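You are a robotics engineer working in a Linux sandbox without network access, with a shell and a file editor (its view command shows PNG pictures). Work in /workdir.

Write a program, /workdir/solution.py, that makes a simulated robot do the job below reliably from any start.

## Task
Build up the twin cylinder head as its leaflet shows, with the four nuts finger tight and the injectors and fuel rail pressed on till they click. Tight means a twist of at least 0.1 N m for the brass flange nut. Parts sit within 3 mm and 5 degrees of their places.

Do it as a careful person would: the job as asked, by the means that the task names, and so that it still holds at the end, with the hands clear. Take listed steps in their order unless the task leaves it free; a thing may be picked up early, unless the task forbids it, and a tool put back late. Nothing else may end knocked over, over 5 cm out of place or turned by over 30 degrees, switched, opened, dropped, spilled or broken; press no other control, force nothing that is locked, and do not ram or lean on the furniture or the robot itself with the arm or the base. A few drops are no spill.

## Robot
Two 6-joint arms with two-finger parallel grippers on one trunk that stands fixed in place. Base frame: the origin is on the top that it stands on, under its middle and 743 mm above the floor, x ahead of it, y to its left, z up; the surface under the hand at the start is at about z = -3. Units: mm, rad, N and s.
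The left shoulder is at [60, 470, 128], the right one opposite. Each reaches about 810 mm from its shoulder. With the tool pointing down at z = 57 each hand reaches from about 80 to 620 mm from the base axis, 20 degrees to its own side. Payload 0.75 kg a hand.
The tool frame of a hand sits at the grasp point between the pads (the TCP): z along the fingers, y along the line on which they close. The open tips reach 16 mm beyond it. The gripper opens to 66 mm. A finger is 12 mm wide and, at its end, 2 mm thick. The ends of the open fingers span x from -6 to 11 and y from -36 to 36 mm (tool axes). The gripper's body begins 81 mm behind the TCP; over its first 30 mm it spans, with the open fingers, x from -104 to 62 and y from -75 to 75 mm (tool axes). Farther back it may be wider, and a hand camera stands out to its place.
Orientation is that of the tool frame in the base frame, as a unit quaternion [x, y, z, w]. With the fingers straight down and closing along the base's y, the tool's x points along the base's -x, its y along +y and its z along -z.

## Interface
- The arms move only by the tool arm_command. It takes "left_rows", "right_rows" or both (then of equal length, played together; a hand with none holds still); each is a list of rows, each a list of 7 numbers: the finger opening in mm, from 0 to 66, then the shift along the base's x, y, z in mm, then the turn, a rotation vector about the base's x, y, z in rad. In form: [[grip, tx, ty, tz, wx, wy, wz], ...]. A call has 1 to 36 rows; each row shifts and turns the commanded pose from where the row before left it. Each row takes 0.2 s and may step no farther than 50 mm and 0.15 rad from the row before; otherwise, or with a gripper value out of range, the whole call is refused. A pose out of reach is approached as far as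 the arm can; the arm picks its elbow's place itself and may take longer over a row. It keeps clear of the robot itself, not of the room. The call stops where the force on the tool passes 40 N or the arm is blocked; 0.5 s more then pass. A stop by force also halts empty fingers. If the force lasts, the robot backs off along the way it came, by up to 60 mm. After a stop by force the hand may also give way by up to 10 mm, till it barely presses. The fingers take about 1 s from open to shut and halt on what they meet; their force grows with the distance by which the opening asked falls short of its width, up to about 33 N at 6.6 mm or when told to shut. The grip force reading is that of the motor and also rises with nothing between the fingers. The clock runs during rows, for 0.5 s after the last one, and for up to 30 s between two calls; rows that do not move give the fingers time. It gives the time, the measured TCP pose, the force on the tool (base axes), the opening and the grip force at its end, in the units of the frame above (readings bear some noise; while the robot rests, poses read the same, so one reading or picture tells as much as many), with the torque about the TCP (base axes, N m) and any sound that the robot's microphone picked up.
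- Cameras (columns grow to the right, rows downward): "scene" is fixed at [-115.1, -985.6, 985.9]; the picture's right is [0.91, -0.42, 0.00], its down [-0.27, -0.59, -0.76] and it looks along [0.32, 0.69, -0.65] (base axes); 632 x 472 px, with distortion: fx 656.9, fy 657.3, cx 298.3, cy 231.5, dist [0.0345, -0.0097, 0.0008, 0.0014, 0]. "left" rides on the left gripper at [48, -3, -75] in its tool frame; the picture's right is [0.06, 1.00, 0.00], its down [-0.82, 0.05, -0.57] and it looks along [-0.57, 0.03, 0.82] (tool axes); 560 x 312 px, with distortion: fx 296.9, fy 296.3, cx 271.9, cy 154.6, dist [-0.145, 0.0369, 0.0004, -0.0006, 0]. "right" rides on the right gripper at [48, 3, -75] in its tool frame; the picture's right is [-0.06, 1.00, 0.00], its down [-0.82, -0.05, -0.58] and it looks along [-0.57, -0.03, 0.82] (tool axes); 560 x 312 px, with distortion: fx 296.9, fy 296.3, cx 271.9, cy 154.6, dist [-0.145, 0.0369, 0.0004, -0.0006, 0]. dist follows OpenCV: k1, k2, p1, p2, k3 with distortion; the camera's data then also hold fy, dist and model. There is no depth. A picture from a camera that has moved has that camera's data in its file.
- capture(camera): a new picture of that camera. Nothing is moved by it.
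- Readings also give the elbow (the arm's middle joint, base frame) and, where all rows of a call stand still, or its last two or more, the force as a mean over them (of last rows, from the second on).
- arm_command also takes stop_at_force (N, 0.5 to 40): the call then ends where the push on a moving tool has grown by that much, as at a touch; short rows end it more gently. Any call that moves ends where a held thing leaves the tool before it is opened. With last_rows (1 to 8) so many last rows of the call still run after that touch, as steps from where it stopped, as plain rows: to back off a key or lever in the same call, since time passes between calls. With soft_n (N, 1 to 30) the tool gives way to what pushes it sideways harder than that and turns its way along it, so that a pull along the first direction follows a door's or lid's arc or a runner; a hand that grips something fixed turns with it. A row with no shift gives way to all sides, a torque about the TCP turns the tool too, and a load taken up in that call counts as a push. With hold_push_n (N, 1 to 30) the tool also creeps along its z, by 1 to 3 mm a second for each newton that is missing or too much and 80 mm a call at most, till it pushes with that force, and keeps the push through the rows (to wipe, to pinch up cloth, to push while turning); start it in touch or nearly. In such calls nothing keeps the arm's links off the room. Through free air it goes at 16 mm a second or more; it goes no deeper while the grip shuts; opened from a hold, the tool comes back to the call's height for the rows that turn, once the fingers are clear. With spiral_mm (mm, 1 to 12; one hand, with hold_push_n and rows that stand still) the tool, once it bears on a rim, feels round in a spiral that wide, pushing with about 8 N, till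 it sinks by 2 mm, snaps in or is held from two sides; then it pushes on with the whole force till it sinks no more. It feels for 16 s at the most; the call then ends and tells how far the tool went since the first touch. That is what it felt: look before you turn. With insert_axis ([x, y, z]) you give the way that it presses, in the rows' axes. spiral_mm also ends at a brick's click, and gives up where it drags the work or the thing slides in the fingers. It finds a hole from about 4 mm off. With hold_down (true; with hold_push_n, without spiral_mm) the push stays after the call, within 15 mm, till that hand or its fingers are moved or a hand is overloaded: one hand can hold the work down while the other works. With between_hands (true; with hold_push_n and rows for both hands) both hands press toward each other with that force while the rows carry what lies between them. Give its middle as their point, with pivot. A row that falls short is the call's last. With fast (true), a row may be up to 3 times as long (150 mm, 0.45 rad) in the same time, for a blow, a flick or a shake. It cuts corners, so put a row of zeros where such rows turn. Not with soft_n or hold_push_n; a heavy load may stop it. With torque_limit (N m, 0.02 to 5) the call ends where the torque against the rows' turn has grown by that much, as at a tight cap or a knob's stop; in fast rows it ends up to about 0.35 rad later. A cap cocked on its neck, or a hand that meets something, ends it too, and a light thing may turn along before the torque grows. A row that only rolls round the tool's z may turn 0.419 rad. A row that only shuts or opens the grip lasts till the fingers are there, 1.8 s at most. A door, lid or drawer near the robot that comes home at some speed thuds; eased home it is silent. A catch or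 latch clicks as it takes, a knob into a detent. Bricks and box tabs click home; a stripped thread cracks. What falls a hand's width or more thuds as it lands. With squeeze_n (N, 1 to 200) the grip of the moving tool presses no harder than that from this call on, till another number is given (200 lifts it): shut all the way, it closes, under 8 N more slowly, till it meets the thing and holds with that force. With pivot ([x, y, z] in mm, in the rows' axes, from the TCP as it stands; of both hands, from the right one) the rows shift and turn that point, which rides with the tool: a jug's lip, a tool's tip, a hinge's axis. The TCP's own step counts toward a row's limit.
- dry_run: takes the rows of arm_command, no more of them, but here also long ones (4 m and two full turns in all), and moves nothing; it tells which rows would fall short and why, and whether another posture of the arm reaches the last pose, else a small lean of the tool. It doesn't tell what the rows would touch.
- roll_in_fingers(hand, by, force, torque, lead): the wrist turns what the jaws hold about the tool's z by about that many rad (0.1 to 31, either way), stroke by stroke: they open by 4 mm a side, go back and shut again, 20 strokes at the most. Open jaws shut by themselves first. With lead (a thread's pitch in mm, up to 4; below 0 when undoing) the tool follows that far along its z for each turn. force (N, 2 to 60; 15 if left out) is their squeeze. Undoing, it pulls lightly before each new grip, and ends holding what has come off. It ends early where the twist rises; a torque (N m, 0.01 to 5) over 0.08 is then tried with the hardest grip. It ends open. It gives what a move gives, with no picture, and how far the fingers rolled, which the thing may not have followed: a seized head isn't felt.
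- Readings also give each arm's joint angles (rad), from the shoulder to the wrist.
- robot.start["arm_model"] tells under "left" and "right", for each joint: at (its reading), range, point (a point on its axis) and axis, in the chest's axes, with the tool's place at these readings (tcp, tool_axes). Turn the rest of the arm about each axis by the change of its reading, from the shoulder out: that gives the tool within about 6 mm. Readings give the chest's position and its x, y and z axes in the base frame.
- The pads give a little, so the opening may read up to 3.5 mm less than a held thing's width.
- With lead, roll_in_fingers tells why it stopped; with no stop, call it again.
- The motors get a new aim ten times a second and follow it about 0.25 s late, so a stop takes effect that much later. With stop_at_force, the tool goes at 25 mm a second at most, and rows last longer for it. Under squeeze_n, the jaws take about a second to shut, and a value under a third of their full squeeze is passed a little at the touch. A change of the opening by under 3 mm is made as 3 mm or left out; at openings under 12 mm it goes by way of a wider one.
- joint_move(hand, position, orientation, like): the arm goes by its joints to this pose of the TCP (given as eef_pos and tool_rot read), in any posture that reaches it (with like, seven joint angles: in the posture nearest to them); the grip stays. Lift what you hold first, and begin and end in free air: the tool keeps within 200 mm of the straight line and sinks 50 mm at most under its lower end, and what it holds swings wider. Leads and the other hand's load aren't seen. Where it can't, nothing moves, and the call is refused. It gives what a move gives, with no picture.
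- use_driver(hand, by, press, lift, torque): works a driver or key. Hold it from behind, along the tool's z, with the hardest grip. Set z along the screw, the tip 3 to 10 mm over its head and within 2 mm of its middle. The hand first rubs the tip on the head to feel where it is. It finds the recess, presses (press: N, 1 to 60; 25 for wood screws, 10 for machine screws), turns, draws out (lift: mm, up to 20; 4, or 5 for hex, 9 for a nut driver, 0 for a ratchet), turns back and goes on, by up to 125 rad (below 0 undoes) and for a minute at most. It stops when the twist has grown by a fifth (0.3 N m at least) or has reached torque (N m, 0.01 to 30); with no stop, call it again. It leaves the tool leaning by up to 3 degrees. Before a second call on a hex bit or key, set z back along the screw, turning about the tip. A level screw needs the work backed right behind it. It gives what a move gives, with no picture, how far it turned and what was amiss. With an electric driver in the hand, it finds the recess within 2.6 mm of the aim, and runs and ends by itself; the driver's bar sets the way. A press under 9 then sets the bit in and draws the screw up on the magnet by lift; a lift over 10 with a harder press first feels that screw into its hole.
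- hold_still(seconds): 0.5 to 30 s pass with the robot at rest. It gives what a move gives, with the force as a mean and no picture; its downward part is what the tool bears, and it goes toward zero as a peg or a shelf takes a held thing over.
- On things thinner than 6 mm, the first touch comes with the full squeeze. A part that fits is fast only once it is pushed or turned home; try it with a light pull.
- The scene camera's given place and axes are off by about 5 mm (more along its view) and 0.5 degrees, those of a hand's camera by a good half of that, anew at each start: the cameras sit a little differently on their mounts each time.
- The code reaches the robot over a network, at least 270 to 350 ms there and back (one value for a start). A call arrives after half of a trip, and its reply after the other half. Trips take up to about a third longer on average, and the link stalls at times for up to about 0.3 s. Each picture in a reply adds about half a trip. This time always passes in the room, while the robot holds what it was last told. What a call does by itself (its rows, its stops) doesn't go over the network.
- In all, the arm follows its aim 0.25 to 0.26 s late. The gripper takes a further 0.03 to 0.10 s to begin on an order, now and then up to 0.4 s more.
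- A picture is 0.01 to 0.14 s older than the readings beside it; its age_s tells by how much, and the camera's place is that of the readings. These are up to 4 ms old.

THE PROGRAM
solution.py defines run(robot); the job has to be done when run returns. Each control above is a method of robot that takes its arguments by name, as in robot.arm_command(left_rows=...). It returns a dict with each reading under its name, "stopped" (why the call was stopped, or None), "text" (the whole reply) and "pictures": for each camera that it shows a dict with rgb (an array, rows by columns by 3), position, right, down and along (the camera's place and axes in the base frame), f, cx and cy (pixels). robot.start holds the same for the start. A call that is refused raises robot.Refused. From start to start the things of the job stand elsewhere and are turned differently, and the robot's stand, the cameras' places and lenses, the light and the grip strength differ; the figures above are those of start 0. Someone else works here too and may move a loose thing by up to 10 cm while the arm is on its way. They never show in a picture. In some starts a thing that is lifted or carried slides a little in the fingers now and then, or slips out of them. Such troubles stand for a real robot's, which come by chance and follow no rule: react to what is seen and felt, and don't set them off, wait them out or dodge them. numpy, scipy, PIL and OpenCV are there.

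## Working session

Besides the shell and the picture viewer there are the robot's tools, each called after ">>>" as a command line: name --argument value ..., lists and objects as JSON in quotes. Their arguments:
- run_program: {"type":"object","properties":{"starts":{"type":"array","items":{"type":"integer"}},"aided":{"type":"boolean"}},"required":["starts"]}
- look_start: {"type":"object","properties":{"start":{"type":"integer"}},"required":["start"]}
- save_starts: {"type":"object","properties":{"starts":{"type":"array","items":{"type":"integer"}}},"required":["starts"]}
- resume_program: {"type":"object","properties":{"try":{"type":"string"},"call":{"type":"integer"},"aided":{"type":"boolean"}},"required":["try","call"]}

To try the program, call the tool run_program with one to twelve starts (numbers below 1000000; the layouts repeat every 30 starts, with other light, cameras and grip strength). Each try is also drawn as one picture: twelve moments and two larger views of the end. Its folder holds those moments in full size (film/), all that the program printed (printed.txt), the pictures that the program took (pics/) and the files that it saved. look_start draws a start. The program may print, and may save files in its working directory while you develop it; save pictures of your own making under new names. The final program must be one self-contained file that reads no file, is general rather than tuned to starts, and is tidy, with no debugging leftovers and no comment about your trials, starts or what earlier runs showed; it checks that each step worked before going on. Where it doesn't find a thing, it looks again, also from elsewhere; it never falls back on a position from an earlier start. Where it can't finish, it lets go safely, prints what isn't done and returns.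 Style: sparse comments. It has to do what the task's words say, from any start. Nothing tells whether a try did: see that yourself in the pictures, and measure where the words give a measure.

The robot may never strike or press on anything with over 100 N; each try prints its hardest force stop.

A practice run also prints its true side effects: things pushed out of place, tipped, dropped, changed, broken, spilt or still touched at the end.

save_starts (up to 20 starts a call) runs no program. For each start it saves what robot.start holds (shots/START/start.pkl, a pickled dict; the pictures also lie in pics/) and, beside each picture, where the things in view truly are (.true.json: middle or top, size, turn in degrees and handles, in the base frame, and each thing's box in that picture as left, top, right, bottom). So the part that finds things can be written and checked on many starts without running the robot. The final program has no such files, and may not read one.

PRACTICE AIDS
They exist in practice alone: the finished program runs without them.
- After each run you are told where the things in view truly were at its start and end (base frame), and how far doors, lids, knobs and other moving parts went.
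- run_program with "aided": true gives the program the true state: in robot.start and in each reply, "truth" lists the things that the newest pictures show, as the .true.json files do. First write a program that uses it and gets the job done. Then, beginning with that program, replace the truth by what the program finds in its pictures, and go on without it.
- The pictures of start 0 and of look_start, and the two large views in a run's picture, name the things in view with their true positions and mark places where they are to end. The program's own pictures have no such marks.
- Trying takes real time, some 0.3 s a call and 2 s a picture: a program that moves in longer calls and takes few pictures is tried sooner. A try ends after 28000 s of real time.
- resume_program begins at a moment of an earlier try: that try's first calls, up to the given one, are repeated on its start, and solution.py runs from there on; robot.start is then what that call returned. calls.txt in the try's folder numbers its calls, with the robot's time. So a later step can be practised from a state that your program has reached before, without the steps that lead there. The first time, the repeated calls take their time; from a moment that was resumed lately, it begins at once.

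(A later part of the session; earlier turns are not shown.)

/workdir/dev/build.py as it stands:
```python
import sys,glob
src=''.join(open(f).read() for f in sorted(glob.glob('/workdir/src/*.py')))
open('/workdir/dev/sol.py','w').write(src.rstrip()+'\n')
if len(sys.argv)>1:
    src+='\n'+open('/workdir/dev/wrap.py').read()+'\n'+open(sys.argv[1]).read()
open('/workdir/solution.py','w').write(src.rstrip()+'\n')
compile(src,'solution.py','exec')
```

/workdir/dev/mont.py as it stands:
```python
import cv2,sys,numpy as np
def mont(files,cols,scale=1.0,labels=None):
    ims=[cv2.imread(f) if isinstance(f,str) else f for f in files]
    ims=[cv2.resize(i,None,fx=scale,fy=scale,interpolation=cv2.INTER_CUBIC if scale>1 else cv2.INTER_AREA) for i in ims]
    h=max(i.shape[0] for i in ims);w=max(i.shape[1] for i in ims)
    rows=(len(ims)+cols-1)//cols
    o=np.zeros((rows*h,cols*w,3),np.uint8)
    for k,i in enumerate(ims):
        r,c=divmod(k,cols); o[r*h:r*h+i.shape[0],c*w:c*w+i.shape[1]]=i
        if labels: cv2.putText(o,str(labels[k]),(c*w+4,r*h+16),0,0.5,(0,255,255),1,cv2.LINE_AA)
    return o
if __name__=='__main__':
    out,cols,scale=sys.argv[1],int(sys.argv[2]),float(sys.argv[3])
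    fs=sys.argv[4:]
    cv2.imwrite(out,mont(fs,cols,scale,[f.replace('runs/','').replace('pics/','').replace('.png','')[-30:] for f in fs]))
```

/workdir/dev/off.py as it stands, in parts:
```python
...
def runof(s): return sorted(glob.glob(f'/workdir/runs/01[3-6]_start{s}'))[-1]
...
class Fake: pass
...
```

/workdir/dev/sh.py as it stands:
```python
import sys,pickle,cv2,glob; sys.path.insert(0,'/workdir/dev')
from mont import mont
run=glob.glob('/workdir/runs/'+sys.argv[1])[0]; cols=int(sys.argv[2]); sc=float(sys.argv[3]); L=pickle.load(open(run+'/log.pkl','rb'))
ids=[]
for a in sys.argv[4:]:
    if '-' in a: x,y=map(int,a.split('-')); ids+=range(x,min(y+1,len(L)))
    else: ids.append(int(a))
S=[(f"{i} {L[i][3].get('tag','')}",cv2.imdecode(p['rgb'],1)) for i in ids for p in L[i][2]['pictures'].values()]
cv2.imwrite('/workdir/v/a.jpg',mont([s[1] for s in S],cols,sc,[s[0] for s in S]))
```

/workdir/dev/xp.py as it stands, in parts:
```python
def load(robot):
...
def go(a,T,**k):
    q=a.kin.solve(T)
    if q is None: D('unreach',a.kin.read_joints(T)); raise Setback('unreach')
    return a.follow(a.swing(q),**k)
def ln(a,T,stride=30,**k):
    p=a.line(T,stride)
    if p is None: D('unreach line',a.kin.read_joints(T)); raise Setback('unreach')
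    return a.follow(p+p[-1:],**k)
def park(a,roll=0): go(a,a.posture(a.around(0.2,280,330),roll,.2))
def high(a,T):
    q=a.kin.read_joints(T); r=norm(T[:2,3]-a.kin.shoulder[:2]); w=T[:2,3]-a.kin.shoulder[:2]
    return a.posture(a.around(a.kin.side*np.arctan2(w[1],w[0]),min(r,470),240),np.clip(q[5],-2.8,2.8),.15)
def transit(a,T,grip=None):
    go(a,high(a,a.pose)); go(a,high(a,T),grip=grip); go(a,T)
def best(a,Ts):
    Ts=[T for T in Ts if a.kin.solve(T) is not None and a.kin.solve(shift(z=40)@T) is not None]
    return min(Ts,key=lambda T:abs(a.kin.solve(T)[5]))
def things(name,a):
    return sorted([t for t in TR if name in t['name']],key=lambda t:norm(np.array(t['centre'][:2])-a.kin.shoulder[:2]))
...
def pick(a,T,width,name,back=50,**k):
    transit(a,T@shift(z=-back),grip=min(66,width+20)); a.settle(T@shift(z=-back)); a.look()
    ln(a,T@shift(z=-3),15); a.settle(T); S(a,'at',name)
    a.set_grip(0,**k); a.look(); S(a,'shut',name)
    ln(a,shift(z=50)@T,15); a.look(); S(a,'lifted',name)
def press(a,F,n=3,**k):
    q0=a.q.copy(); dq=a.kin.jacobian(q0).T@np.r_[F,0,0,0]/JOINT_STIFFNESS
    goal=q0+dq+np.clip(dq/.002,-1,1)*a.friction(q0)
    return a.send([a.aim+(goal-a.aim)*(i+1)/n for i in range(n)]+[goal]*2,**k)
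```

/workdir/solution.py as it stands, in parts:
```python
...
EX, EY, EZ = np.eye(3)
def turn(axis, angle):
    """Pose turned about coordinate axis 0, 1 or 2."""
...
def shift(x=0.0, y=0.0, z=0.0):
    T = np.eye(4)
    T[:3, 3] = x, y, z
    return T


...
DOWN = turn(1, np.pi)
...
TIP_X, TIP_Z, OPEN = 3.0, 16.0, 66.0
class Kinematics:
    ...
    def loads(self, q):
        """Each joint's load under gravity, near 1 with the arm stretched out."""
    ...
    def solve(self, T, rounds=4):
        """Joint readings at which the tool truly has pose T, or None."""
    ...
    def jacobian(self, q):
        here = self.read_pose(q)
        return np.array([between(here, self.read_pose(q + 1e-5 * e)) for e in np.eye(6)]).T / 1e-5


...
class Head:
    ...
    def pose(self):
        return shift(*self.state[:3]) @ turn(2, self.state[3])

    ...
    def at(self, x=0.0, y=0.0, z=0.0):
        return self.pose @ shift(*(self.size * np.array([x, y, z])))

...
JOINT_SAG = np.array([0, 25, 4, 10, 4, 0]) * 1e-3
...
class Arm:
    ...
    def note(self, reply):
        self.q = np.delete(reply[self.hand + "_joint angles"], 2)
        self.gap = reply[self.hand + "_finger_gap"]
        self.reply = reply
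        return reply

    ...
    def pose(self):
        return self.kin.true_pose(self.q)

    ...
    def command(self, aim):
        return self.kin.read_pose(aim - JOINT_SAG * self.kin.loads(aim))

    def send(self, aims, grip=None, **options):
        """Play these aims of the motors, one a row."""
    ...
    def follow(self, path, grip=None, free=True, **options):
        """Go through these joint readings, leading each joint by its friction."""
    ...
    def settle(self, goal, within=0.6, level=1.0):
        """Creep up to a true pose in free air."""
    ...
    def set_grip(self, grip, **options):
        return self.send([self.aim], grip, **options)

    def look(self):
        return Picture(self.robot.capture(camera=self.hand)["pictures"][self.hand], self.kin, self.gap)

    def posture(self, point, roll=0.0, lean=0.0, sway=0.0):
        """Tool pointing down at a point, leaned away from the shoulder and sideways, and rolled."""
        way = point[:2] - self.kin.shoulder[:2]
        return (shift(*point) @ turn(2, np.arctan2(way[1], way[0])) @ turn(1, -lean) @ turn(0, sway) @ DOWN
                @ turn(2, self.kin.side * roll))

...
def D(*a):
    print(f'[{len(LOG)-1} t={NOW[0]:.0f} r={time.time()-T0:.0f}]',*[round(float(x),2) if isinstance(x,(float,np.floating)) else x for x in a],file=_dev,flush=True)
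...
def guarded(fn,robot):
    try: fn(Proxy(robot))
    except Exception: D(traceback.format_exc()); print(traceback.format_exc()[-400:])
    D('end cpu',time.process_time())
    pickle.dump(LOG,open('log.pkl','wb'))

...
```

View /workdir/v/a.jpg

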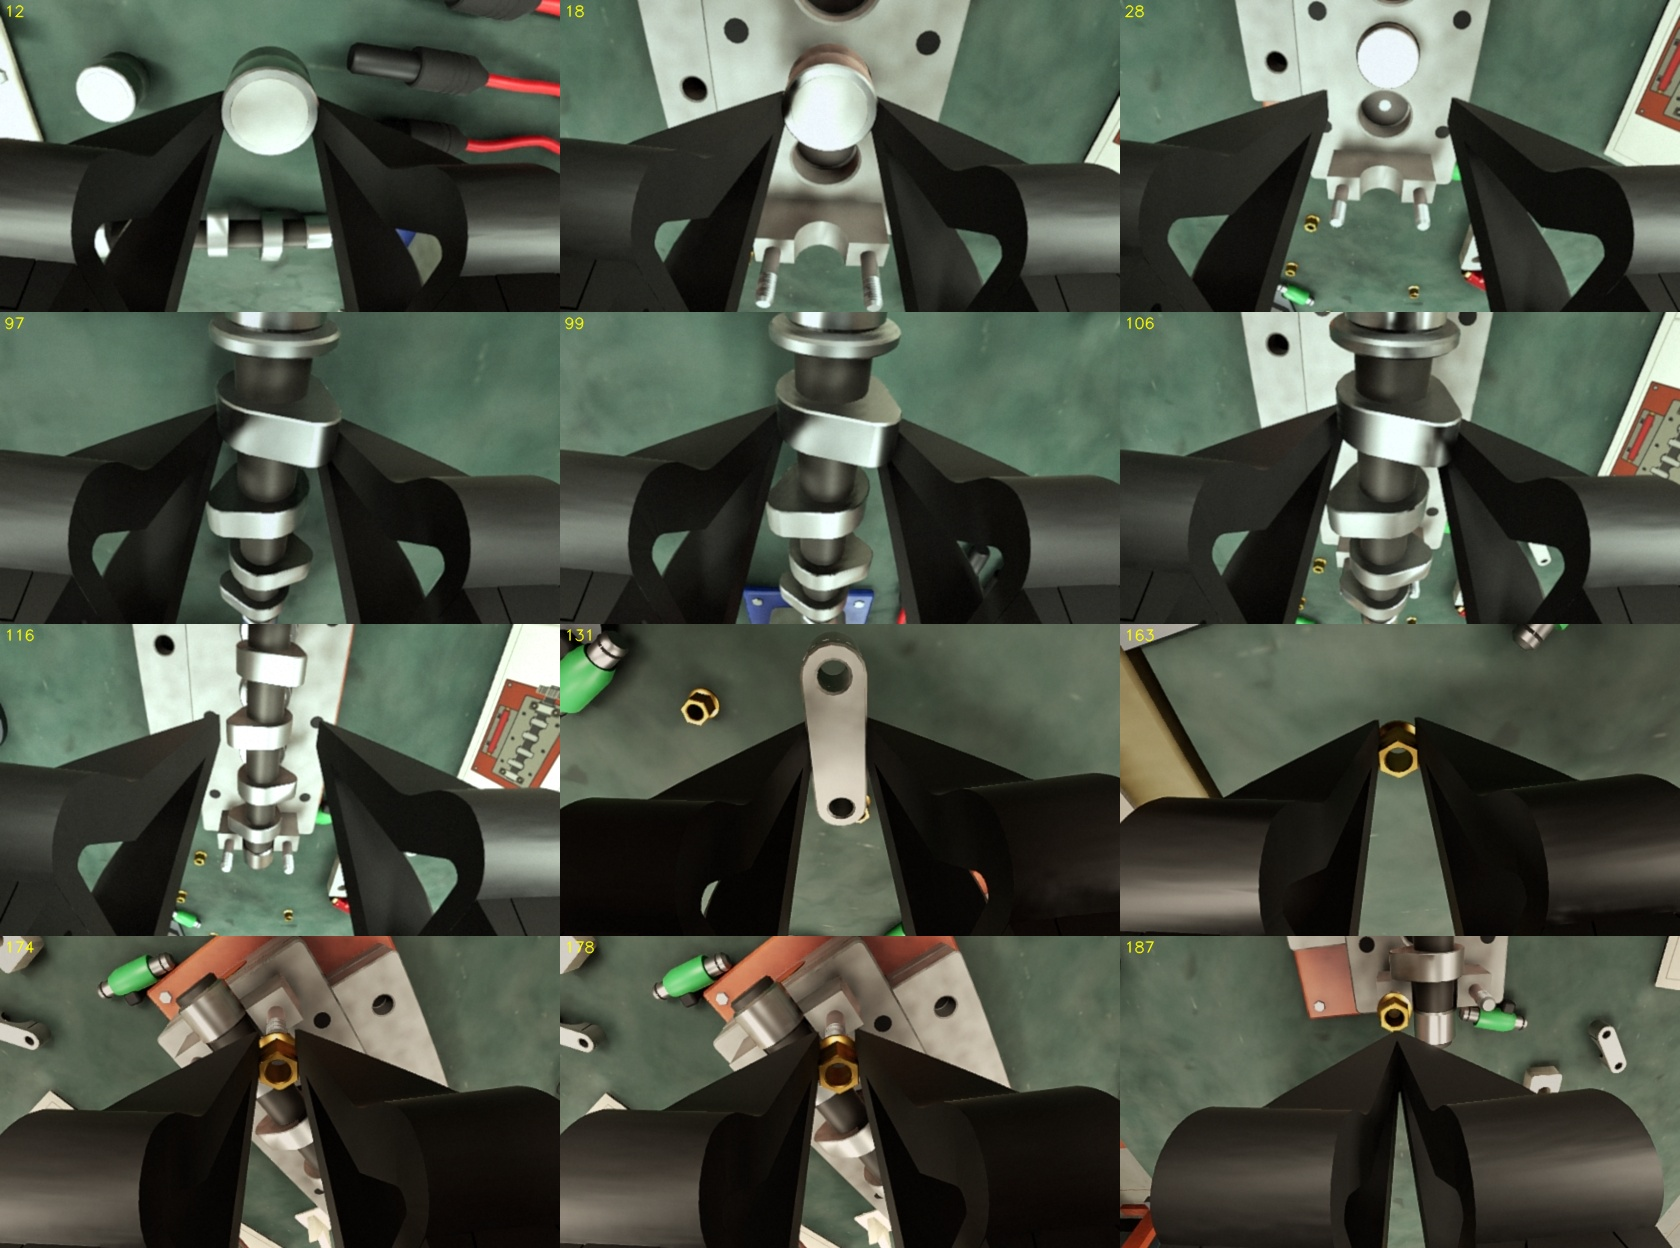

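```bash
cd /workdir
cat > dev/e4.py <<'E'
exec(open('/workdir/dev/xp.py').read())
def frame(x,z,p):
    T=shift(*p); T[:3,:3]=np.array([x,np.cross(z,x),z]).T; return T
def inj_pose(t):
    y=np.radians(t['yaw']-90); u=np.array([np.cos(y),np.sin(y),0]); c=np.cross(EZ,u)
    return frame(c,u,np.r_[t['centre'][:2],head.bench+10*K]-4.3*c-33*K*u)
def inj_grasps(): return [shift(4*K,0,41*K)@turn(0,-l)@turn(2,np.pi/2+k*np.pi)@DOWN@shift(-TIP_X,0,-10) for l in (.95,) for k in (1,)]
def rail_pose(t):
    y=np.radians(t['yaw']); x=np.array([np.cos(y),np.sin(y),0]); z=-np.cross(EZ,x)
    return frame(x,z,np.r_[t['centre'][:2],head.bench+8*K]+6*K*z)
def plan_inj(a,t,y):
    P=inj_pose(t)
    for g in inj_grasps():
        G=head.at(-75,y,-35.7)@turn(2,np.pi/2+.3)
        if all(a.kin.solve(x) is not None for x in(P@g,P@g@shift(z=-50),G@g,shift(z=60)@G@g)): return P,g,G
def plan_rail(a,t):
    P=rail_pose(t); G=head.at(-75,0,38)@turn(2,np.pi/2); out=[]
    for l in (-.7,-.5,-.3,.3,.5,.7):
        for k in (0,1):
            g=turn(2,l)@turn(0,-np.pi/2)@turn(2,k*np.pi)@DOWN@shift(-TIP_X,0,-12)
            qs=[a.kin.solve(x) for x in(P@g,P@g@shift(z=-50),G@g,shift(z=60)@G@g,G@g@shift(z=-40))]
            if all(q is not None for q in qs): out.append((abs(qs[2][3]),P,g,G,qs[2],l))
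    return min(out,key=lambda o:o[0])[1:] if out else None
def stairs(a,name,fs):
    for f in fs:
        r=press(a,[0,0,-f]); S(a,f'press{f}',name)
def fuel(robot,L,a):
    park(L)
    for t,y in zip(things('injector',a),(40,-40)):
        P,g,G=plan_inj(a,t,y); pick(a,P@g,30,'injector'); G=G@g; D(a.kin.solve(G))
        transit(a,shift(z=50)@G); a.look(); S(a,'above','injector')
        ln(a,shift(z=6)@G,15); a.settle(shift(z=4)@G); a.look(); S(a,'hover','injector')
        for z in (-1,-4,-7,-10,-13):
            a.follow([a.kin.solve(shift(z=z)@G)],free=False); S(a,f'z{z}','injector')
            if a.pose[2,3]-G[2,3]-z>4: break
        a.aim0=a.aim; a.send([a.q]); a.set_grip(44); S(a,'open','injector'); ln(a,a.pose@shift(z=-50),15); a.look(); S(a,'away','injector')
        g=shift(4*K,0,41*K)@turn(2,np.pi/2)@DOWN
        for k in (0,1):
            A,B=[head.at(-75,y,-35.7-6)@turn(2,w)@g@turn(2,k*np.pi)@shift(-TIP_X,0,-10) for w in(np.pi/2+.3,np.pi)]
            qa,qb=a.kin.solve(A),a.kin.solve(B)
            if qa is not None and qb is not None and abs(qa[5]-qb[5])<2: break
        transit(a,shift(z=50)@A); a.look(); ln(a,shift(z=2)@A,15); a.settle(A); S(a,'at','injector'); a.set_grip(0); S(a,'shut','injector')
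        ln(a,shift(z=12)@A); ln(a,shift(z=12)@B); a.settle(shift(z=10)@B); a.look(); S(a,'turned','injector'); ln(a,B,5,free=False); S(a,'in','injector')
        stairs(a,'injector',(5,10,15,20,25,30)); a.send([a.q]); a.set_grip(42); ln(a,shift(z=50)@B); a.look(); S(a,'done','injector')
    t=things('rail',a)[0]; P,g,G,q,l=plan_rail(a,t); D(q,l); pick(a,P@g,16,'rail'); G=G@g
    transit(a,shift(z=80)@G); a.look(); S(a,'above','rail'); D(a.q)
    ln(a,shift(z=8)@G,15); a.settle(shift(z=6)@G); a.look(); S(a,'hover','rail')
    for z in (1,-2,-5,-8,-12,-16,-20,-25):
        a.follow([a.kin.solve(shift(z=z)@G)],free=False); S(a,f'z{z}','rail')
        if a.pose[2,3]-G[2,3]-z>8: break
    a.look(); a.send([a.q]); a.set_grip(34); S(a,'open','rail'); ln(a,a.pose@shift(z=-40),15); a.look(); S(a,'away','rail'); robot.capture(camera='scene')
    go(a,shift(z=90)@a.pose)
    for y in (40,-40):
        B=best(a,[head.at(-75,y,46)@turn(2,np.pi/2+k*np.pi)@DOWN@shift(-TIP_X,0,-16) for k in(0,1)])
        if y>0: transit(a,shift(z=40)@B,grip=0)
        else: go(a,shift(z=15)@B)
        a.look(); ln(a,shift(z=5)@B); a.settle(shift(z=4)@B); ln(a,shift(z=-6)@B,free=False); S(a,'on','rail')
        stairs(a,'rail',(5,10,15,20,25,30,33)); a.look(); ln(a,shift(z=15)@B)
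    ln(a,shift(z=60)@B); a.set_grip(66); a.look(); S(a,'done','rail'); park(a); robot.capture(camera='scene')
def stroke(a,q6,grip=None,dz=0,**k):
    n=int(abs(q6-a.aim[5])/.41)+1; d=(q6-a.aim[5])/n; C=a.command(a.aim)
    if grip is not None: a.grip=grip
    r=a.note(R.arm_command(**{a.hand+'_rows':[[a.grip,0,0,dz/n,*(C[:3,2]*d*a.kin.side)]]*n},**k))
    if r['stopped']: a.aim=a.q+JOINT_SAG*a.kin.loads(a.q)
    else:
        a.aim[5]=q6; a.aim+=np.linalg.solve(a.kin.jacobian(a.q),[0,0,dz,0,0,0])
    return r
def nuts(robot,L,Rr):
    park(Rr); a=L
    t=things('camshaft',a)[0]; D(t)
    C=shift(*t['centre'])@turn(2,np.radians(t['yaw']))
    opts=[shift(-11*K,0,9)@turn(2,k*np.pi)@DOWN@shift(-TIP_X) for k in range(2)]
    P=head.at(0,0,28.7)@turn(2,-np.pi/2)@shift(-12*K)
    opts=[g for g in opts if a.kin.solve(C@g) is not None and a.kin.solve(P@g) is not None]
    g=min(opts,key=lambda g:abs(a.kin.solve(C@g)[5]-a.kin.solve(P@g)[5]))
    pick(a,C@g,35,'camshaft'); G=P@g
    transit(a,shift(z=70)@G); a.look(); S(a,'above','camshaft')
    ln(a,shift(z=45)@G,15); a.settle(shift(z=42)@G); a.look(); S(a,'hover','camshaft')
    for z in (20,5,0,-4,-8):
        a.follow([a.kin.solve(shift(z=z)@G)]*2,free=False); S(a,f'z{z}','camshaft')
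    a.set_grip(44); S(a,'open','camshaft'); ln(a,shift(z=65)@G,15); a.look(); S(a,'away','camshaft')
    go(a,high(a,a.pose)); park(a); a=Rr
    t=things('cap',a)[0]
    T=best(a,[shift(*t['centre'][:2],t['foot_top_z'][1]+2)@turn(2,np.radians(t['yaw']+90)+k*np.pi)@DOWN@shift(-TIP_X) for k in range(2)])
    pick(a,T,19,'cap')
    G=best(a,[head.at(0,-94,28.7+19.1)@shift(z=2)@turn(2,k*np.pi)@DOWN@shift(-TIP_X) for k in range(2)])
    transit(a,shift(z=60)@G); a.look(); S(a,'above','cap')
    ln(a,shift(z=34)@G,15); a.settle(shift(z=32)@G); a.look(); S(a,'hover','cap')
    for z in (26,23,20,15,10,5,0,-3):
        a.follow([a.kin.solve(shift(z=z)@G)]*2,free=False); S(a,f'z{z}','cap')
    a.look(); a.set_grip(30); S(a,'open','cap'); ln(a,shift(z=65)@G,15); a.look(); S(a,'away','cap')
    for i,t in enumerate(things('nut',a)[:2]):
        T=best(a,[shift(*t['centre'][:2],t['foot_top_z'][0]+19.5)@turn(2,np.radians(t['yaw'])+k*np.pi/3)@DOWN for k in range(6)])
        pick(a,T,13,'nut')
        G=a.posture((head.at([-22.7,22.7][i],-94,55.5)@shift(z=19.5))[:3,3],-2.6)
        transit(a,shift(z=30)@G); ln(a,shift(z=6)@G,15); a.settle(shift(z=4)@G); a.look(); S(a,'hover','nut')
        for z in (0,-2):
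            a.follow([a.kin.solve(shift(z=z)@G)]*2,free=False); S(a,f'z{z}','nut')
        for k in range(9):
            r=stroke(a,2.63,dz=-1.0 if i else 0,torque_limit=.2); S(a,f'fwd {a.q[5]}','nut')
            if r['stopped']: break
            a.set_grip(24); stroke(a,-2.606)
            if not i: a.follow([a.kin.solve(shift(z=-1-k*1.04)@G)])
            a.set_grip(0); S(a,'shut','nut')
        for k in range(3):
            stroke(a,a.aim[5]+.02); a.send([a.aim]*2); S(a,f'more {a.q[5]} {a.aim[5]:.3f}','nut')
        a.set_grip(24); ln(a,shift(z=30)@a.pose,15); a.look(); S(a,'away','nut')
def main(robot):
    L,Rr=load(robot)
    (nuts if START in (1,2,23) else fuel)(robot,L,Rr)
def run(robot): guarded(main,robot)
E
python3 dev/build.py dev/e4.py; cat > /tmp/a.py <<'E'
import sys,os; sys.path.insert(0,'/workdir/dev'); os.chdir('/tmp')
import off
exec(open('/workdir/solution.py').read())
for s in range(30):
    L=pickle.load(open(off.runof(s)+'/log.pkl','rb')); r=off.Fake(); r.start=L[0][2]
    l,a=load(r); pr=plan_rail(a,things('rail',a)[0])
    print(s,[plan_inj(a,t,y) is not None for t,y in zip(things('injector',a),(40,-40))],pr and (pr[3],pr[4]))
E
python3 /tmp/a.py
```

```text
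0 [False, False] (array([ 1.51,  0.76,  1.5 , -1.43,  1.73, -2.36]), -0.3)
1 [True, False] (array([ 1.59,  0.82,  1.43, -1.66,  1.44,  0.65]), 0.3)
2 [True, False] (array([ 1.6 ,  0.77,  1.5 , -1.67,  1.39,  0.72]), 0.3)
3 [True, False] (array([ 1.5 ,  1.05,  0.88, -1.38,  2.01,  0.42]), -0.5)
4 [True, False] (array([ 1.6 ,  0.93,  1.11, -1.31,  1.94, -2.64]), -0.3)
5 [True, False] (array([ 1.59,  1.1 ,  0.79, -1.53,  1.88,  0.36]), -0.3)
6 [True, True] (array([ 1.49,  0.93,  1.16, -1.28,  2.03, -2.56]), -0.5)
7 [True, True] (array([ 1.57,  1.09,  0.83, -1.46,  1.81, -2.8 ]), -0.3)
8 [True, False] (array([ 1.48,  0.71,  1.65, -1.2 ,  1.96, -2.3 ]), -0.7)
9 [False, True] (array([ 1.43,  0.72,  1.59, -1.24,  1.91, -2.39]), -0.7)
10 [True, True] (array([ 1.5 ,  0.74,  1.58, -1.27,  1.96, -2.37]), -0.7)
11 [True, True] (array([ 1.52,  0.54,  1.95, -1.33,  1.67, -2.19]), -0.3)
12 [True, False] (array([ 1.55,  0.93,  1.15, -1.47,  1.89, -2.64]), -0.3)
13 [True, False] (array([ 1.48,  0.72,  1.64, -1.04,  2.01, -2.22]), -0.7)
14 [True, False] (array([ 1.49,  0.73,  1.56, -1.12,  1.97, -2.29]), -0.7)
15 [False, True] (array([ 1.45,  0.68,  1.66, -1.16,  1.94, -2.3 ]), -0.7)
16 [True, True] (array([ 1.53,  0.69,  1.6 , -1.81,  1.32,  0.81]), 0.3)
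17 [True, True] (array([ 1.6 ,  0.93,  1.19, -1.24,  2.02, -2.56]), -0.5)
18 [True, False] (array([ 1.51,  1.02,  0.97, -1.37,  1.93, -2.65]), -0.5)
19 [True, True] (array([ 1.59,  1.01,  0.99, -1.42,  1.91, -2.68]), -0.3)
20 [True, True] (array([ 1.54,  0.86,  1.29, -1.39,  1.88, -2.58]), -0.3)
21 [True, False] (array([ 1.53,  0.75,  1.53, -1.77,  1.36,  0.73]), 0.3)
22 [True, True] (array([ 1.49,  0.94,  1.11, -1.34,  1.94, -2.63]), -0.5)
23 [True, False] (array([ 1.57,  0.74,  1.57, -1.77,  1.37,  0.76]), 0.3)
24 [False, True] (array([ 1.65,  0.87,  1.3 , -1.26,  2.  , -2.52]), -0.3)
25 [False, True] (array([ 1.5 ,  0.8 ,  1.47, -1.78,  1.31,  0.74]), 0.3)
26 [True, True] (array([ 1.51,  0.78,  1.49, -1.81,  1.26,  0.74]), 0.3)
27 [True, True] (array([ 1.52,  0.71,  1.59, -1.13,  1.96, -2.34]), -0.7)
28 [True, True] (array([ 1.59,  0.75,  1.51, -1.19,  1.98, -2.33]), -0.5)
29 [True, True] (array([ 1.41,  0.41,  2.38, -2.22,  1.4 , -1.89]), 0.3)
```

>>> run_program --starts '[19,17,1,23]' --aided true

```text
start 19: the program ran to its end; ended at 60 s after 38 calls; force stops 0; side effects: none; picture: runs/018_start19/film.png
truly, at the start (base frame, mm): shimmed tappet middle [192.0, 263.0, 5.0], turned -131.0 degrees; shimmed tappet middle [103.0, 196.0, 5.0], turned 80.0 degrees; shimmed tappet middle [279.0, 417.0, 5.0], turned 126.0 degrees; shimmed tappet middle [298.0, 335.0, 5.0], turned -111.0 degrees; camshaft middle [402.0, 348.0, 18.0], turned 88.0 degrees; cam bearing cap middle [503.0, -178.0, 2.0], turned 32.0 degrees; cam bearing cap middle [164.0, -253.0, 2.0], turned 108.0 degrees; brass flange nut middle [233.0, -220.0, -1.0], turned -29.0 degrees; brass flange nut middle [189.0, -316.0, -1.0], turned 86.0 degrees; brass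 flange nut middle [222.0, -456.0, -1.0], turned -68.0 degrees; brass flange nut middle [360.0, -372.0, -1.0], turned 29.0 degrees; port injector middle [182.0, -379.0, 2.0], turned -135.0 degrees; port injector middle [381.0, -130.0, 3.0], turned 73.0 degrees; fuel rail middle [479.0, -353.0, 3.0], turned -42.0 degrees; cylinder head leaflet middle [626.0, 83.0, 119.0], turned -88.0 degrees
truly, at the end (base frame, mm): shimmed tappet middle [192.0, 263.0, 5.0], turned -131.0 degrees; shimmed tappet middle [103.0, 196.0, 5.0], turned 80.0 degrees; shimmed tappet middle [279.0, 417.0, 5.0], turned 126.0 degrees; shimmed tappet middle [298.0, 335.0, 5.0], turned -111.0 degrees; camshaft middle [402.0, 348.0, 18.0], turned 88.0 degrees; cam bearing cap middle [503.0, -178.0, 2.0], turned 32.0 degrees; cam bearing cap middle [164.0, -253.0, 2.0], turned 108.0 degrees; brass flange nut middle [233.0, -220.0, -1.0], turned -29.0 degrees; brass flange nut middle [189.0, -316.0, -1.0], turned 86.0 degrees; brass flange nut middle [222.0, -456.0, -1.0], turned -68.0 degrees; brass flange nut middle [360.0, -372.0, -1.0], turned 29.0 degrees; port injector middle [182.0, -379.0, 2.0], turned -135.0 degrees; port injector middle [381.0, -130.0, 3.0], turned 73.0 degrees; fuel rail middle [479.0, -353.0, 3.0], turned -42.0 degrees; long lead boot middle [322.0, 502.0, 3.0], turned -3.0 degrees; long lead boot middle [279.0, 496.0, 3.0], turned -3.0 degrees
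TART in (1,2,23) else fuel)(robot,L,Rr)
    ~~~~~~~~~~~~~~~~~~~~~~~~~~~~~~~~~~~~~^^^^^^^^^^^^
  File "solution.py", line 647, in fuel
    transit(a,shift(z=50)@A); a.look(); ln(a,shift(z=2)@A,15); a.settle(A); S(a,'at','injector'); a.set_grip(0); S(a,'shut','injector')
    ~~~~~~~^^^^^^^^^^^^^^^^^
  File "<string>", line 23, in transit
  File "<string>", line 12, in go
<run_path>.Setback: unreach

start 17: the program ran to its end; ended at 319 s after 196 calls; force stops 8, the hardest at 50 N; side effects: none; picture: runs/018_start17/film.png
truly, at the start (base frame, mm): shimmed tappet middle [452.0, 95.0, 11.0], turned 86.0 degrees; shimmed tappet middle [395.0, 382.0, 11.0], turned -98.0 degrees; shimmed tappet middle [399.0, 87.0, 11.0], turned 97.0 degrees; shimmed tappet middle [165.0, 288.0, 11.0], turned -3.0 degrees; camshaft middle [360.0, 170.0, 35.0], turned 177.0 degrees; cam bearing cap middle [455.0, -210.0, 7.0], turned -65.0 degrees; brass flange nut middle [99.0, -44.0, 5.0], turned 139.0 degrees; brass flange nut middle [190.0, 29.0, 5.0], turned -29.0 degrees; brass flange nut middle [277.0, -230.0, 5.0], turned 144.0 degrees; brass flange nut middle [280.0, -471.0, 5.0], turned 168.0 degrees; port injector middle [391.0, -51.0, 7.0], turned -13.0 degrees; port injector middle [345.0, -241.0, 7.0], turned 29.0 degrees; fuel rail middle [371.0, -512.0, 8.0], turned 121.0 degrees; cylinder head leaflet middle [626.0, -72.0, 130.0], turned -93.0 degrees
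truly, at the end (base frame, mm): shimmed tappet middle [452.0, 95.0, 11.0], turned 86.0 degrees; shimmed tappet middle [395.0, 382.0, 11.0], turned -98.0 degrees; shimmed tappet middle [399.0, 87.0, 11.0], turned 97.0 degrees; shimmed tappet middle [165.0, 288.0, 11.0], turned -3.0 degrees; camshaft middle [360.0, 170.0, 35.0], turned 177.0 degrees; cam bearing cap middle [220.0, -326.0, 7.0], turned -29.0 degrees; cam bearing cap middle [455.0, -210.0, 7.0], turned -65.0 degrees; brass flange nut middle [99.0, -44.0, 5.0], turned 139.0 degrees; brass flange nut middle [190.0, 29.0, 5.0], turned -29.0 degrees; brass flange nut middle [277.0, -230.0, 5.0], turned 144.0 degrees; brass flange nut middle [280.0, -471.0, 5.0], turned 168.0 degrees; port injector middle [391.0, -51.0, 7.0], turned -13.0 degrees; port injector middle [235.0, -11.0, 56.0], turned -95.0 degrees; fuel rail middle [380.0, -507.0, 8.0], turned 124.0 degrees; long lead boot middle [313.0, 435.0, 9.0], turned -3.0 degrees; long lead boot middle [271.0, 430.0, 9.0], turned -3.0 degrees

start 1: the program ran to its end; ended at 347 s after 185 calls; force stops 0; side effects: none; picture: runs/018_start1/film.png
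truly, at the start (base frame, mm): shimmed tappet middle [527.0, 321.0, 3.0], turned -158.0 degrees; shimmed tappet middle [200.0, 104.0, 3.0], turned -23.0 degrees; shimmed tappet middle [414.0, 484.0, 3.0], turned -172.0 degrees; shimmed tappet middle [473.0, 175.0, 3.0], turned -23.0 degrees; camshaft middle [396.0, 269.0, 28.0], turned 173.0 degrees; cam bearing cap middle [455.0, 112.0, 0.0], turned -152.0 degrees; cam bearing cap middle [262.0, -254.0, 0.0], turned -16.0 degrees; brass flange nut middle [313.0, -209.0, -3.0], turned 27.0 degrees; brass flange nut middle [359.0, -230.0, -3.0], turned -28.0 degrees; brass flange nut middle [246.0, -184.0, -3.0], turned -65.0 degrees; brass flange nut middle [109.0, 42.0, -3.0], turned 35.0 degrees; port injector middle [359.0, -167.0, 0.0], turned -104.0 degrees; port injector middle [484.0, -10.0, 0.0], turned 106.0 degrees; fuel rail middle [265.0, -348.0, 1.0], turned -12.0 degrees; cylinder head leaflet middle [647.0, 12.0, 133.0], turned -97.0 degrees
truly, at the end (base frame, mm): shimmed tappet middle [527.0, 321.0, 3.0], turned -158.0 degrees; shimmed tappet middle [200.0, 104.0, 3.0], turned -23.0 degrees; shimmed tappet middle [414.0, 484.0, 3.0], turned -172.0 degrees; shimmed tappet middle [473.0, 175.0, 3.0], turned -23.0 degrees; camshaft middle [403.0, 268.0, 31.0], turned 173.0 degrees; cam bearing cap middle [455.0, 112.0, 0.0], turned -152.0 degrees; cam bearing cap middle [319.0, -37.0, 101.0], turned -97.0 degrees; brass flange nut middle [340.0, -39.0, 116.0], turned 160.0 degrees; brass flange nut middle [359.0, -230.0, -3.0], turned -28.0 degrees; brass flange nut middle [297.0, -34.0, 116.0], turned 59.0 degrees; brass flange nut middle [109.0, 42.0, -3.0], turned 35.0 degrees; port injector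 middle [484.0, -10.0, 0.0], turned 106.0 degrees; fuel rail middle [265.0, -348.0, 1.0], turned -12.0 degrees; cylinder head leaflet middle [647.0, 12.0, 133.0], turned -97.0 degrees; long lead boot middle [323.0, 534.0, 1.0], turned -7.0 degrees; long lead boot middle [365.0, 537.0, 1.0], turned -7.0 degrees

start 23: the program ran to its end; ended at 293 s after 175 calls; force stops 0; side effects: none; picture: runs/018_start23/film.png
truly, at the start (base frame, mm): shimmed tappet middle [469.0, 70.0, 8.0], turned -169.0 degrees; shimmed tappet middle [215.0, 371.0, 8.0], turned 131.0 degrees; shimmed tappet middle [386.0, 473.0, 8.0], turned -101.0 degrees; shimmed tappet middle [503.0, 251.0, 8.0], turned -165.0 degrees; camshaft middle [301.0, 247.0, 20.0], turned 14.0 degrees; cam bearing cap middle [399.0, -124.0, 5.0], turned 18.0 degrees; cam bearing cap middle [278.0, -155.0, 5.0], turned 103.0 degrees; brass flange nut middle [181.0, 69.0, 2.0], turned 20.0 degrees; brass flange nut middle [166.0, -142.0, 2.0], turned 148.0 degrees; brass flange nut middle [176.0, -48.0, 2.0], turned 46.0 degrees; brass flange nut middle [297.0, -229.0, 2.0], turned -157.0 degrees; port injector middle [122.0, 14.0, 5.0], turned 177.0 degrees; port injector middle [173.0, -212.0, 5.0], turned -107.0 degrees; fuel rail middle [473.0, -388.0, 6.0], turned 126.0 degrees; cylinder head leaflet middle [649.0, 65.0, 127.0], turned -89.0 degrees
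truly, at the end (base frame, mm): shimmed tappet middle [469.0, 70.0, 8.0], turned -169.0 degrees; shimmed tappet middle [215.0, 371.0, 8.0], turned 131.0 degrees; shimmed tappet middle [386.0, 473.0, 8.0], turned -101.0 degrees; camshaft middle [535.0, 89.0, 17.0], turned -89.0 degrees; cam bearing cap middle [399.0, -124.0, 5.0], turned 18.0 degrees; cam bearing cap middle [330.0, -27.0, 106.0], turned 90.0 degrees; brass flange nut middle [181.0, 69.0, 2.0], turned 20.0 degrees; brass flange nut middle [352.0, -27.0, 125.0], turned -40.0 degrees; brass flange nut middle [176.0, -48.0, 2.0], turned 46.0 degrees; brass flange nut middle [279.0, -76.0, 2.0], turned 68.0 degrees; port injector middle [122.0, 14.0, 5.0], turned 177.0 degrees; port injector middle [173.0, -212.0, 5.0], turned -107.0 degrees; fuel rail middle [473.0, -388.0, 6.0], turned 126.0 degrees; cylinder head leaflet middle [650.0, 65.0, 127.0], turned -89.0 degrees; long lead boot middle [302.0, 548.0, 6.0], turned 1.0 degrees; long lead boot middle [260.0, 540.0, 6.0], turned 1.0 degrees
```

```bash
cd /workdir && f(){ sed -E "s/ r=[0-9]+//; s/ M \[[^]]*, ([^,]*)\]/ Mz \1/; s/, 'stopped in.*//; s/; the commanded pose is now the measured one//; s/  +/ /g; s/\| [a-z]+ head/|/" $1 | cut -c1-190; }; f runs/018_start19/dev.txt | head -14; echo; f runs/018_start17/dev.txt | head -64
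```

```text
[0 t=0] start 19 [320.78 14.13 70.81 -0.04 0.97]
[4 t=12] ! arm_command {'right hand out of reach, approached as far as the arm can': "row 10 (row 10: the arm would meet the robot's body; short by 3.0 mm and 0.035 rad)"}
[5 t=13] ! arm_command {'right hand out of reach, approached as far as the arm can': "row 1 (row 1: the arm would meet the robot's body; short by 7.0 mm and 0.052 rad)"}
[6 t=14] ! arm_command {'right hand out of reach, approached as far as the arm can': "row 1 (row 1: the arm would meet the robot's body; short by 6.0 mm and 0.052 rad)"}
[7 t=15] ! arm_command {'right hand out of reach, approached as far as the arm can': "row 1 (row 1: the arm would meet the robot's body; short by 6.0 mm and 0.035 rad)"}
[8 t=16] ! arm_command {'right hand out of reach, approached as far as the arm can': "row 1 (row 1: the arm would meet the robot's body; short by 6.0 mm and 0.035 rad)"}
[9 t=17] ! arm_command {'right hand out of reach, approached as far as the arm can': "row 1 (row 1: the arm would meet the robot's body; short by 5.0 mm and 0.035 rad)"}
[11 t=19] ! arm_command {'right hand out of reach, approached as far as the arm can': "row 2 (row 2: the arm would meet the robot's body; short by 12.0 mm and 0.017 rad)"}
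[12 t=20] ! arm_command {'right hand out of reach, approached as far as the arm can': "row 1 (row 1: the arm would meet the robot's body; short by 24.0 mm and 0.017 rad)"}
[13 t=21] ! arm_command {'right hand out of reach, approached as far as the arm can': "row 1 (row 1: the arm would meet the robot's body; short by 25.0 mm and 0.017 rad)"}
[14 t=22] ! arm_command {'right hand out of reach, approached as far as the arm can': "row 1 (row 1: the arm would meet the robot's body; short by 25.0 mm and 0.017 rad)"}
[15 t=23] ! arm_command {'right hand out of reach, approached as far as the arm can': "row 1 (row 1: the arm would meet the robot's body; short by 25.0 mm and 0.017 rad)"}
[16 t=24] ! arm_command {'right hand out of reach, approached as far as the arm can': "row 1 (row 1: the arm would meet the robot's body; short by 24.0 mm and 0.017 rad)"}
[16 t=24] at tcp [-153.8 -367.6 -14.7] F [0.3, 0.9, 1.4] Mz -0.07] gap 50.0 0.0 | [-121.3 -398.9 -68.8] tool [ 6.7 -0.1 70.1 yaw -135.0 tilt 90

[0 t=0] start 17 [299.36 -55.67 73.1 -0.07 0.92]
[13 t=21] at tcp [ 64.5 -194.7 -58.9] F [3.2, 1.4, -1.5] Mz 0.1] gap 49.9 0.1 | [ 57.8 -181.9 -66.1] tool [ 7.5 1.4 14.2 yaw 29.0 tilt 90
[15 t=22] shut tcp [ 64.9 -195.3 -58.9] F [2.94, 0.93, -0.82] Mz 0.07] gap 26.7 30.1 | [ 63.6 -178.5 -65.1] tool [ 8.5 7.9 13.6 yaw 30.0 tilt 90
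[17 t=25] lifted tcp [ 66.1 -196.1 -8.4] F [-0.5, -0.1, -3.6] Mz -0.13] gap 26.7 30.0 | [ 63.7 -179.5 -16.1] tool [ 7.9 7.1 15.2 yaw 31.0 tilt 90
[17 t=25] [ 1.56 0.43 1.77 -1.15 1. 1.96]
[21 t=35] above tcp [-78.4 40.8 63.1] F [-0.4, 1.4, 0.9] Mz -0.07] gap 26.7 30.0 | [-66.5 45.4 46.9] tool [ 5.6 0.8 19.8 yaw -175.0 tilt 1
[25 t=40] hover tcp [-76.1 38.4 16.7] F [0.7, 0.3, 1.5] Mz -0.05] gap 26.7 30.2 | [-64.4 43.5 -0.1] tool [ 6.3 1.3 20.1 yaw -175.0 tilt 1
[26 t=41] z-1 tcp [-75.8 38.6 13.9] F [-0.1, 0.5, 1.9] Mz -0.1] gap 26.7 30.1 | [-64.4 43.5 -3.1] tool [ 6.7 1.3 19.9 yaw -175.0 tilt 1
[27 t=42] z-4 tcp [-75.9 39.5 11.5] F [-0.3, 1.1, 1.8] Mz -0.11] gap 26.7 30.2 | [-64.5 44.5 -5.1] tool [ 6.4 1.4 19.7 yaw -175.0 tilt 1
[28 t=43] z-7 tcp [-75.9 38.9 7.1] F [0.3, 0.4, 1.8] Mz -0.07] gap 26.7 30.1 | [-64.5 44.5 -9.1] tool [ 6. 2. 19.6 yaw -175.0 tilt 1
[29 t=44] z-10 tcp [-76.1 38.8 5. ] F [0.3, 2.6, 2.8] Mz -0.09] gap 26.7 30.4 | [-64.5 44.5 -11.1] tool [ 5.7 2. 19.7 yaw -175.0 tilt 1
[30 t=46] z-13 tcp [-75.7 38.5 2.6] F [0.8, 3.1, 1.9] Mz -0.05] gap 26.7 30.1 | [-64.4 43.5 -14.1] tool [ 6.5 1.3 19.7 yaw -176.0 tilt 1
[32 t=48] open tcp [-75.7 38.5 2.6] F [0.43, 0.03, -0.61] Mz 0.07] gap 43.7 0.1 | [-63.5 44.6 -16.1] tool [ 7.4 2.1 21.8 yaw -173.0 tilt 0
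[34 t=50] away tcp [-114.3 27.7 30. ] F [-0.5, 4.8, -1.5] Mz 0.13] gap 43.7 0.0 | [-63.5 44.6 -16.1] tool [ 6.8 1.2 70.3 yaw -173.0 tilt 0
[42 t=65] at tcp [-67.3 41.5 8.6] F [0.9, 0.3, 1.7] Mz -0.06] gap 43.7 0.0 | [-63.5 44.6 -16.1] tool [-4.6 1.8 24.7 yaw -173.0 tilt 0
[43 t=66] shut tcp [-67.5 40.9 7.2] F [0.18, 0.08, 2.52] Mz 0.01] gap 26.2 30.0 | [-63.4 43.6 -15.1] tool [-4.7 1.4 22.3 yaw -170.0 tilt 2
[48 t=74] turned tcp [-73.2 39.8 20. ] F [-0.4, 0.7, 0.4] Mz -0.04] gap 26.2 30.0 | [-67.2 40.3 -3.1] tool [-0.4 -6.1 23. yaw -97.0 tilt 2
[49 t=76] in tcp [-72.3 40. 11.4] F [0.4, -0.3, 2.1] Mz -0.04] gap 26.2 29.6 | [-66.3 41.4 -11.1] tool [-1.5 -6. 22.5 yaw -97.0 tilt 2
[50 t=78] press5 tcp [-72.3 38.6 7.9] F [2.81, 4.75, 2.92] Mz 0.0] gap 26.2 30.6 | [-66.1 39.4 -15.1] tool [-0.9 -6.1 23. yaw -96.0 tilt 2
[51 t=80] press10 tcp [-72.3 38.4 7.6] F [2.16, 5.17, 10.65] Mz 0.03] gap 26.2 29.9 | [-66.1 39.4 -15.1] tool [-1.2 -6.2 22.7 yaw -96.0 tilt 3
[52 t=82] press15 tcp [-72.4 38.3 6.6] F [2.18, 5.49, 15.3] Mz 0.06] gap 26.0 30.0 | [-66.1 39.4 -16.1] tool [-1.3 -6.2 22.7 yaw -96.0 tilt 3
[53 t=84] ! arm_command {'heard': 'snap'}
[53 t=84] press20 tcp [-73.6 39. 5.4] F [4.3, 12.01, 18.08] Mz -0.13] gap 26.0 30.2 | [-67.2 40.3 -17.1] tool [-1.5 -6.4 22.5 yaw -95.0 tilt 0
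[54 t=86] press25 tcp [-73.5 39.3 5.4] F [3.5, 8.81, 25.22] Mz -0.06] gap 26.0 29.8 | [-67.2 40.3 -17.1] tool [-1. -6.3 22.5 yaw -95.0 tilt 0
[55 t=88] press30 tcp [-73.5 39.3 5.4] F [5.47, 12.51, 29.28] Mz -0.1] gap 26.0 29.9 | [-67.2 40.3 -17.1] tool [-1. -6.3 22.5 yaw -95.0 tilt 0
[59 t=92] done tcp [-73.1 40.8 59.7] F [-0.3, 0.2, -3.1] Mz -0.01] gap 42.1 0.1 | [-67.2 40.3 -17.1] tool [ 0.4 -6. 76.8 yaw -95.0 tilt 0
[65 t=106] ! arm_command {'stopped': 'stopped in row 1 (right hand): the force on the tool passed its limit at 44 N (the readings are from after the stop)'
[69 t=111] ! arm_command {'stopped': 'stopped in row 5 (right hand): the force on the tool passed its limit at 42 N (the readings are from after the stop)'
[70 t=113] ! arm_command {'stopped': 'stopped in row 2 (right hand): the force on the tool passed its limit at 40 N (the readings are from after the stop)'
[72 t=116] ! arm_command {'stopped': 'stopped in row 1 (right hand): the force on the tool passed its limit at 50 N (the readings are from after the stop)'
[74 t=118] ! arm_command {'stopped': 'stopped in row 1 (right hand): the force on the tool passed its limit at 45 N (the readings are from after the stop)'
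[74 t=118] at tcp [107.9 -6.7 -23.4] F [1.2, 1.1, 0.3] Mz 0.06] gap 49.9 0.1 | [ 91.1 10.7 -66.1] tool [-15.7 -21.2 41.4 yaw -13.0 tilt 90
[76 t=120] shut tcp [106.9 -7.1 -24.1] F [-0.79, -0.59, -0.31] Mz -0.06] gap 0.0 22.0 | [ 91.1 10.7 -66.1] tool [-14.8 -20. 41.3 yaw -13.0 tilt 90
[78 t=122] lifted tcp [89.8 -2.7 -0.6] F [0.3, -1.0, -2.1] Mz -0.04] gap 0.0 22.4 | [ 91.1 10.7 -66.1] tool [-27.9 -1.4 60.8 yaw -13.0 tilt 90
[78 t=122] [ 1.57 0.24 2.08 -1.22 0.96 2.1 ]
[82 t=131] above tcp [-76.7 -36.1 64.4] F [0.4, 0.0, 1.7] Mz -0.07] gap 0.0 21.9 | [-67.2 40.3 -17.1] tool [47.7 70.2 73.2 yaw -95.0 tilt 0
[88 t=138] hover tcp [-76.1 -36. 16.9] F [-0.5, -3.0, 0.8] Mz 0.05] gap 0.0 21.8 | [-67.2 40.3 -17.1] tool [ 9.6 70.4 44.9 yaw -95.0 tilt 0
[89 t=140] z-1 tcp [-76.3 -35.3 13.3] F [-0.5, 0.9, 0.1] Mz -0.07] gap 0.0 22.3 | [-67.2 40.3 -17.1] tool [ 7.1 69.5 42.9 yaw -95.0 tilt 0
[90 t=141] z-4 tcp [-76.8 -35.6 10.3] F [0.5, 0.5, 1.7] Mz -0.1] gap 0.0 21.8 | [-67.2 40.3 -17.1] tool [ 3.9 69.6 41.8 yaw -95.0 tilt 0
[91 t=142] z-7 tcp [-76.5 -35.6 6.3] F [0.4, 0.3, 1.1] Mz -0.1] gap 0.0 21.9 | [-67.2 40.3 -17.1] tool [ 0.7 69.8 39. yaw -95.0 tilt 0
[92 t=143] z-10 tcp [-76.4 -34.5 4. ] F [0.0, 1.7, 1.8] Mz -0.11] gap 0.0 22.3 | [-67.2 40.3 -17.1] tool [-0.5 68.7 37.6 yaw -95.0 tilt 0
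[93 t=144] z-13 tcp [-75.9 -35.8 0.4] F [-0.2, 0.0, 1.3] Mz -0.1] gap 0.0 21.5 | [-67.2 40.3 -17.1] tool [-3.6 70.2 35. yaw -95.0 tilt 0
[95 t=147] open tcp [-75.2 -36.5 -0.8] F [-0.33, -0.8, -0.54] Mz 0.06] gap 44.2 0.1 | [-67.2 40.3 -17.1] tool [-4.8 71.2 33.7 yaw -95.0 tilt 0
[97 t=149] away tcp [-113.6 -48.4 29.1] F [0.2, -0.4, -3.6] Mz 0.11] gap 44.2 0.1 | [-67.2 40.3 -17.1] tool [-4.2 72.1 83.3 yaw -95.0 tilt 0
[103 t=162] at tcp [-67.1 -32.2 9.3] F [2.0, 5.4, -0.6] Mz 0.01] gap 44.2 0.1 | [-67.2 40.3 -17.1] tool [-21.3 69.3 26.4 yaw -95.0 tilt 0
[104 t=164] shut tcp [-67.4 -32.5 9.3] F [0.76, 2.55, -1.26] Mz 0.03] gap 0.0 20.6 | [-67.2 40.3 -17.1] tool [-21.8 69.5 26.3 yaw -95.0 tilt 0
[108 t=170] turned tcp [-73. -34.6 19.7] F [1.2, 1.5, 2.3] Mz 0.02] gap 0.0 20.3 | [-67.2 40.3 -17.1] tool [-74.8 -6. 36.9 yaw -95.0 tilt 0
[109 t=173] in tcp [-72.8 -33.9 10.7] F [1.0, 0.7, 1.4] Mz -0.02] gap 0.0 20.9 | [-67.2 40.3 -17.1] tool [-74.2 -5.9 27.8 yaw -95.0 tilt 0
[110 t=175] press5 tcp [-74. -36.1 6.7] F [0.51, 0.25, 1.35] Mz -0.03] gap 0.0 21.3 | [-67.2 40.3 -17.1] tool [-76.7 -7.1 22.9 yaw -95.0 tilt 0
[111 t=177] press10 tcp [-75.8 -41.1 -1.5] F [0.52, 0.39, 1.31] Mz 0.03] gap 0.0 20.3 | [-67.2 40.3 -17.1] tool [-81.9 -9. 12.4 yaw -95.0 tilt 0
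[112 t=178] press15 tcp [-78.5 -47.7 -15. ] F [0.12, 0.58, 1.31] Mz -0.01] gap 0.0 20.5 | [-67.2 40.3 -17.1] tool [-87.9 -11.6 -4.6 yaw -95.0 tilt 0
[113 t=180] press20 tcp [-78.2 -48.7 -17.1] F [2.23, 5.69, 25.52] Mz 0.03] gap 0.0 20.6 | [-67.2 40.3 -17.1] tool [-88.7 -11.2 -7. yaw -95.0 tilt 0
[114 t=182] press25 tcp [-78.6 -48.6 -17.3] F [1.78, 7.05, 33.13] Mz -0.01] gap 0.0 21.3 | [-67.2 40.3 -17.1] tool [-88.7 -11.5 -6.7 yaw -95.0 tilt 0
[115 t=184] ! arm_command {'stopped': 'stopped in row 5 (right hand): the force on the tool passed its limit at 40 N (the readings are from after the stop)'
[115 t=184] press30 tcp [-79.6 -49. -16.7] F [3.48, 8.81, 38.19] Mz 0.04] gap 0.0 0.0 | [-67.2 40.3 -17.1] tool [-89. -12.7 -6. yaw -95.0 tilt 0
[119 t=189] done tcp [-71. -31.2 62.5] F [-0.5, 0.3, -2.8] Mz -0.01] gap 42.3 0.0 | [-67.2 40.3 -17.1] tool [-70.4 -3.6 80.6 yaw -95.0 tilt 0
[119 t=189] [ 1.6 0.93 1.19 -1.24 2.02 -2.56] -0.5
[131 t=211] at tcp [ 103.9 -445. -54.9] F [1.0, 1.1, -1.5] Mz -0.02] gap 36.3 0.0 | [ 101.8 -450.6 -65.1] tool [ 1.9 -4.9 10.6 yaw 121.0 tilt 97
[133 t=212] shut tcp [ 104.2 -445.7 -54.5] F [1.86, 0.33, -0.12] Mz -0.07] gap 14.5 29.9 | [ 110.4 -445. -64.1] tool [2.1 5.5 9.8 yaw 121.0 tilt 90
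[134 t=215] ! arm_command {'stopped': 'stopped in row 6 (right hand): the held thing left the tool'
[135 t=215] lifted tcp [ 104.5 -444.2 -5. ] F [-0.5, -0.4, -0.8] Mz 0.06] gap 0.0 21.3 | [ 110.4 -445. -65.1] tool [25.2 4.6 54.7 yaw 124.0 tilt 97
[140 t=233] above tcp [-82. 4.1 114.9] F [1.1, -6.6, 0.6] Mz 0.08] gap 0.0 21.3 | [ 110.4 -445. -65.1] tool [-300.6 -178.4 386. yaw 124.0 tilt 97
[140 t=233] [ 1.6 0.79 1.16 -1.33 2.07 -2.74]
[144 t=238] hover tcp [-81.5 2.9 42.1] F [-0.6, 1.0, 1.0] Mz -0.09] gap 0.0 21.4 | [ 110.4 -445. -65.1] tool [-301.9 -108.5 382.1 yaw 124.0 tilt 97
```

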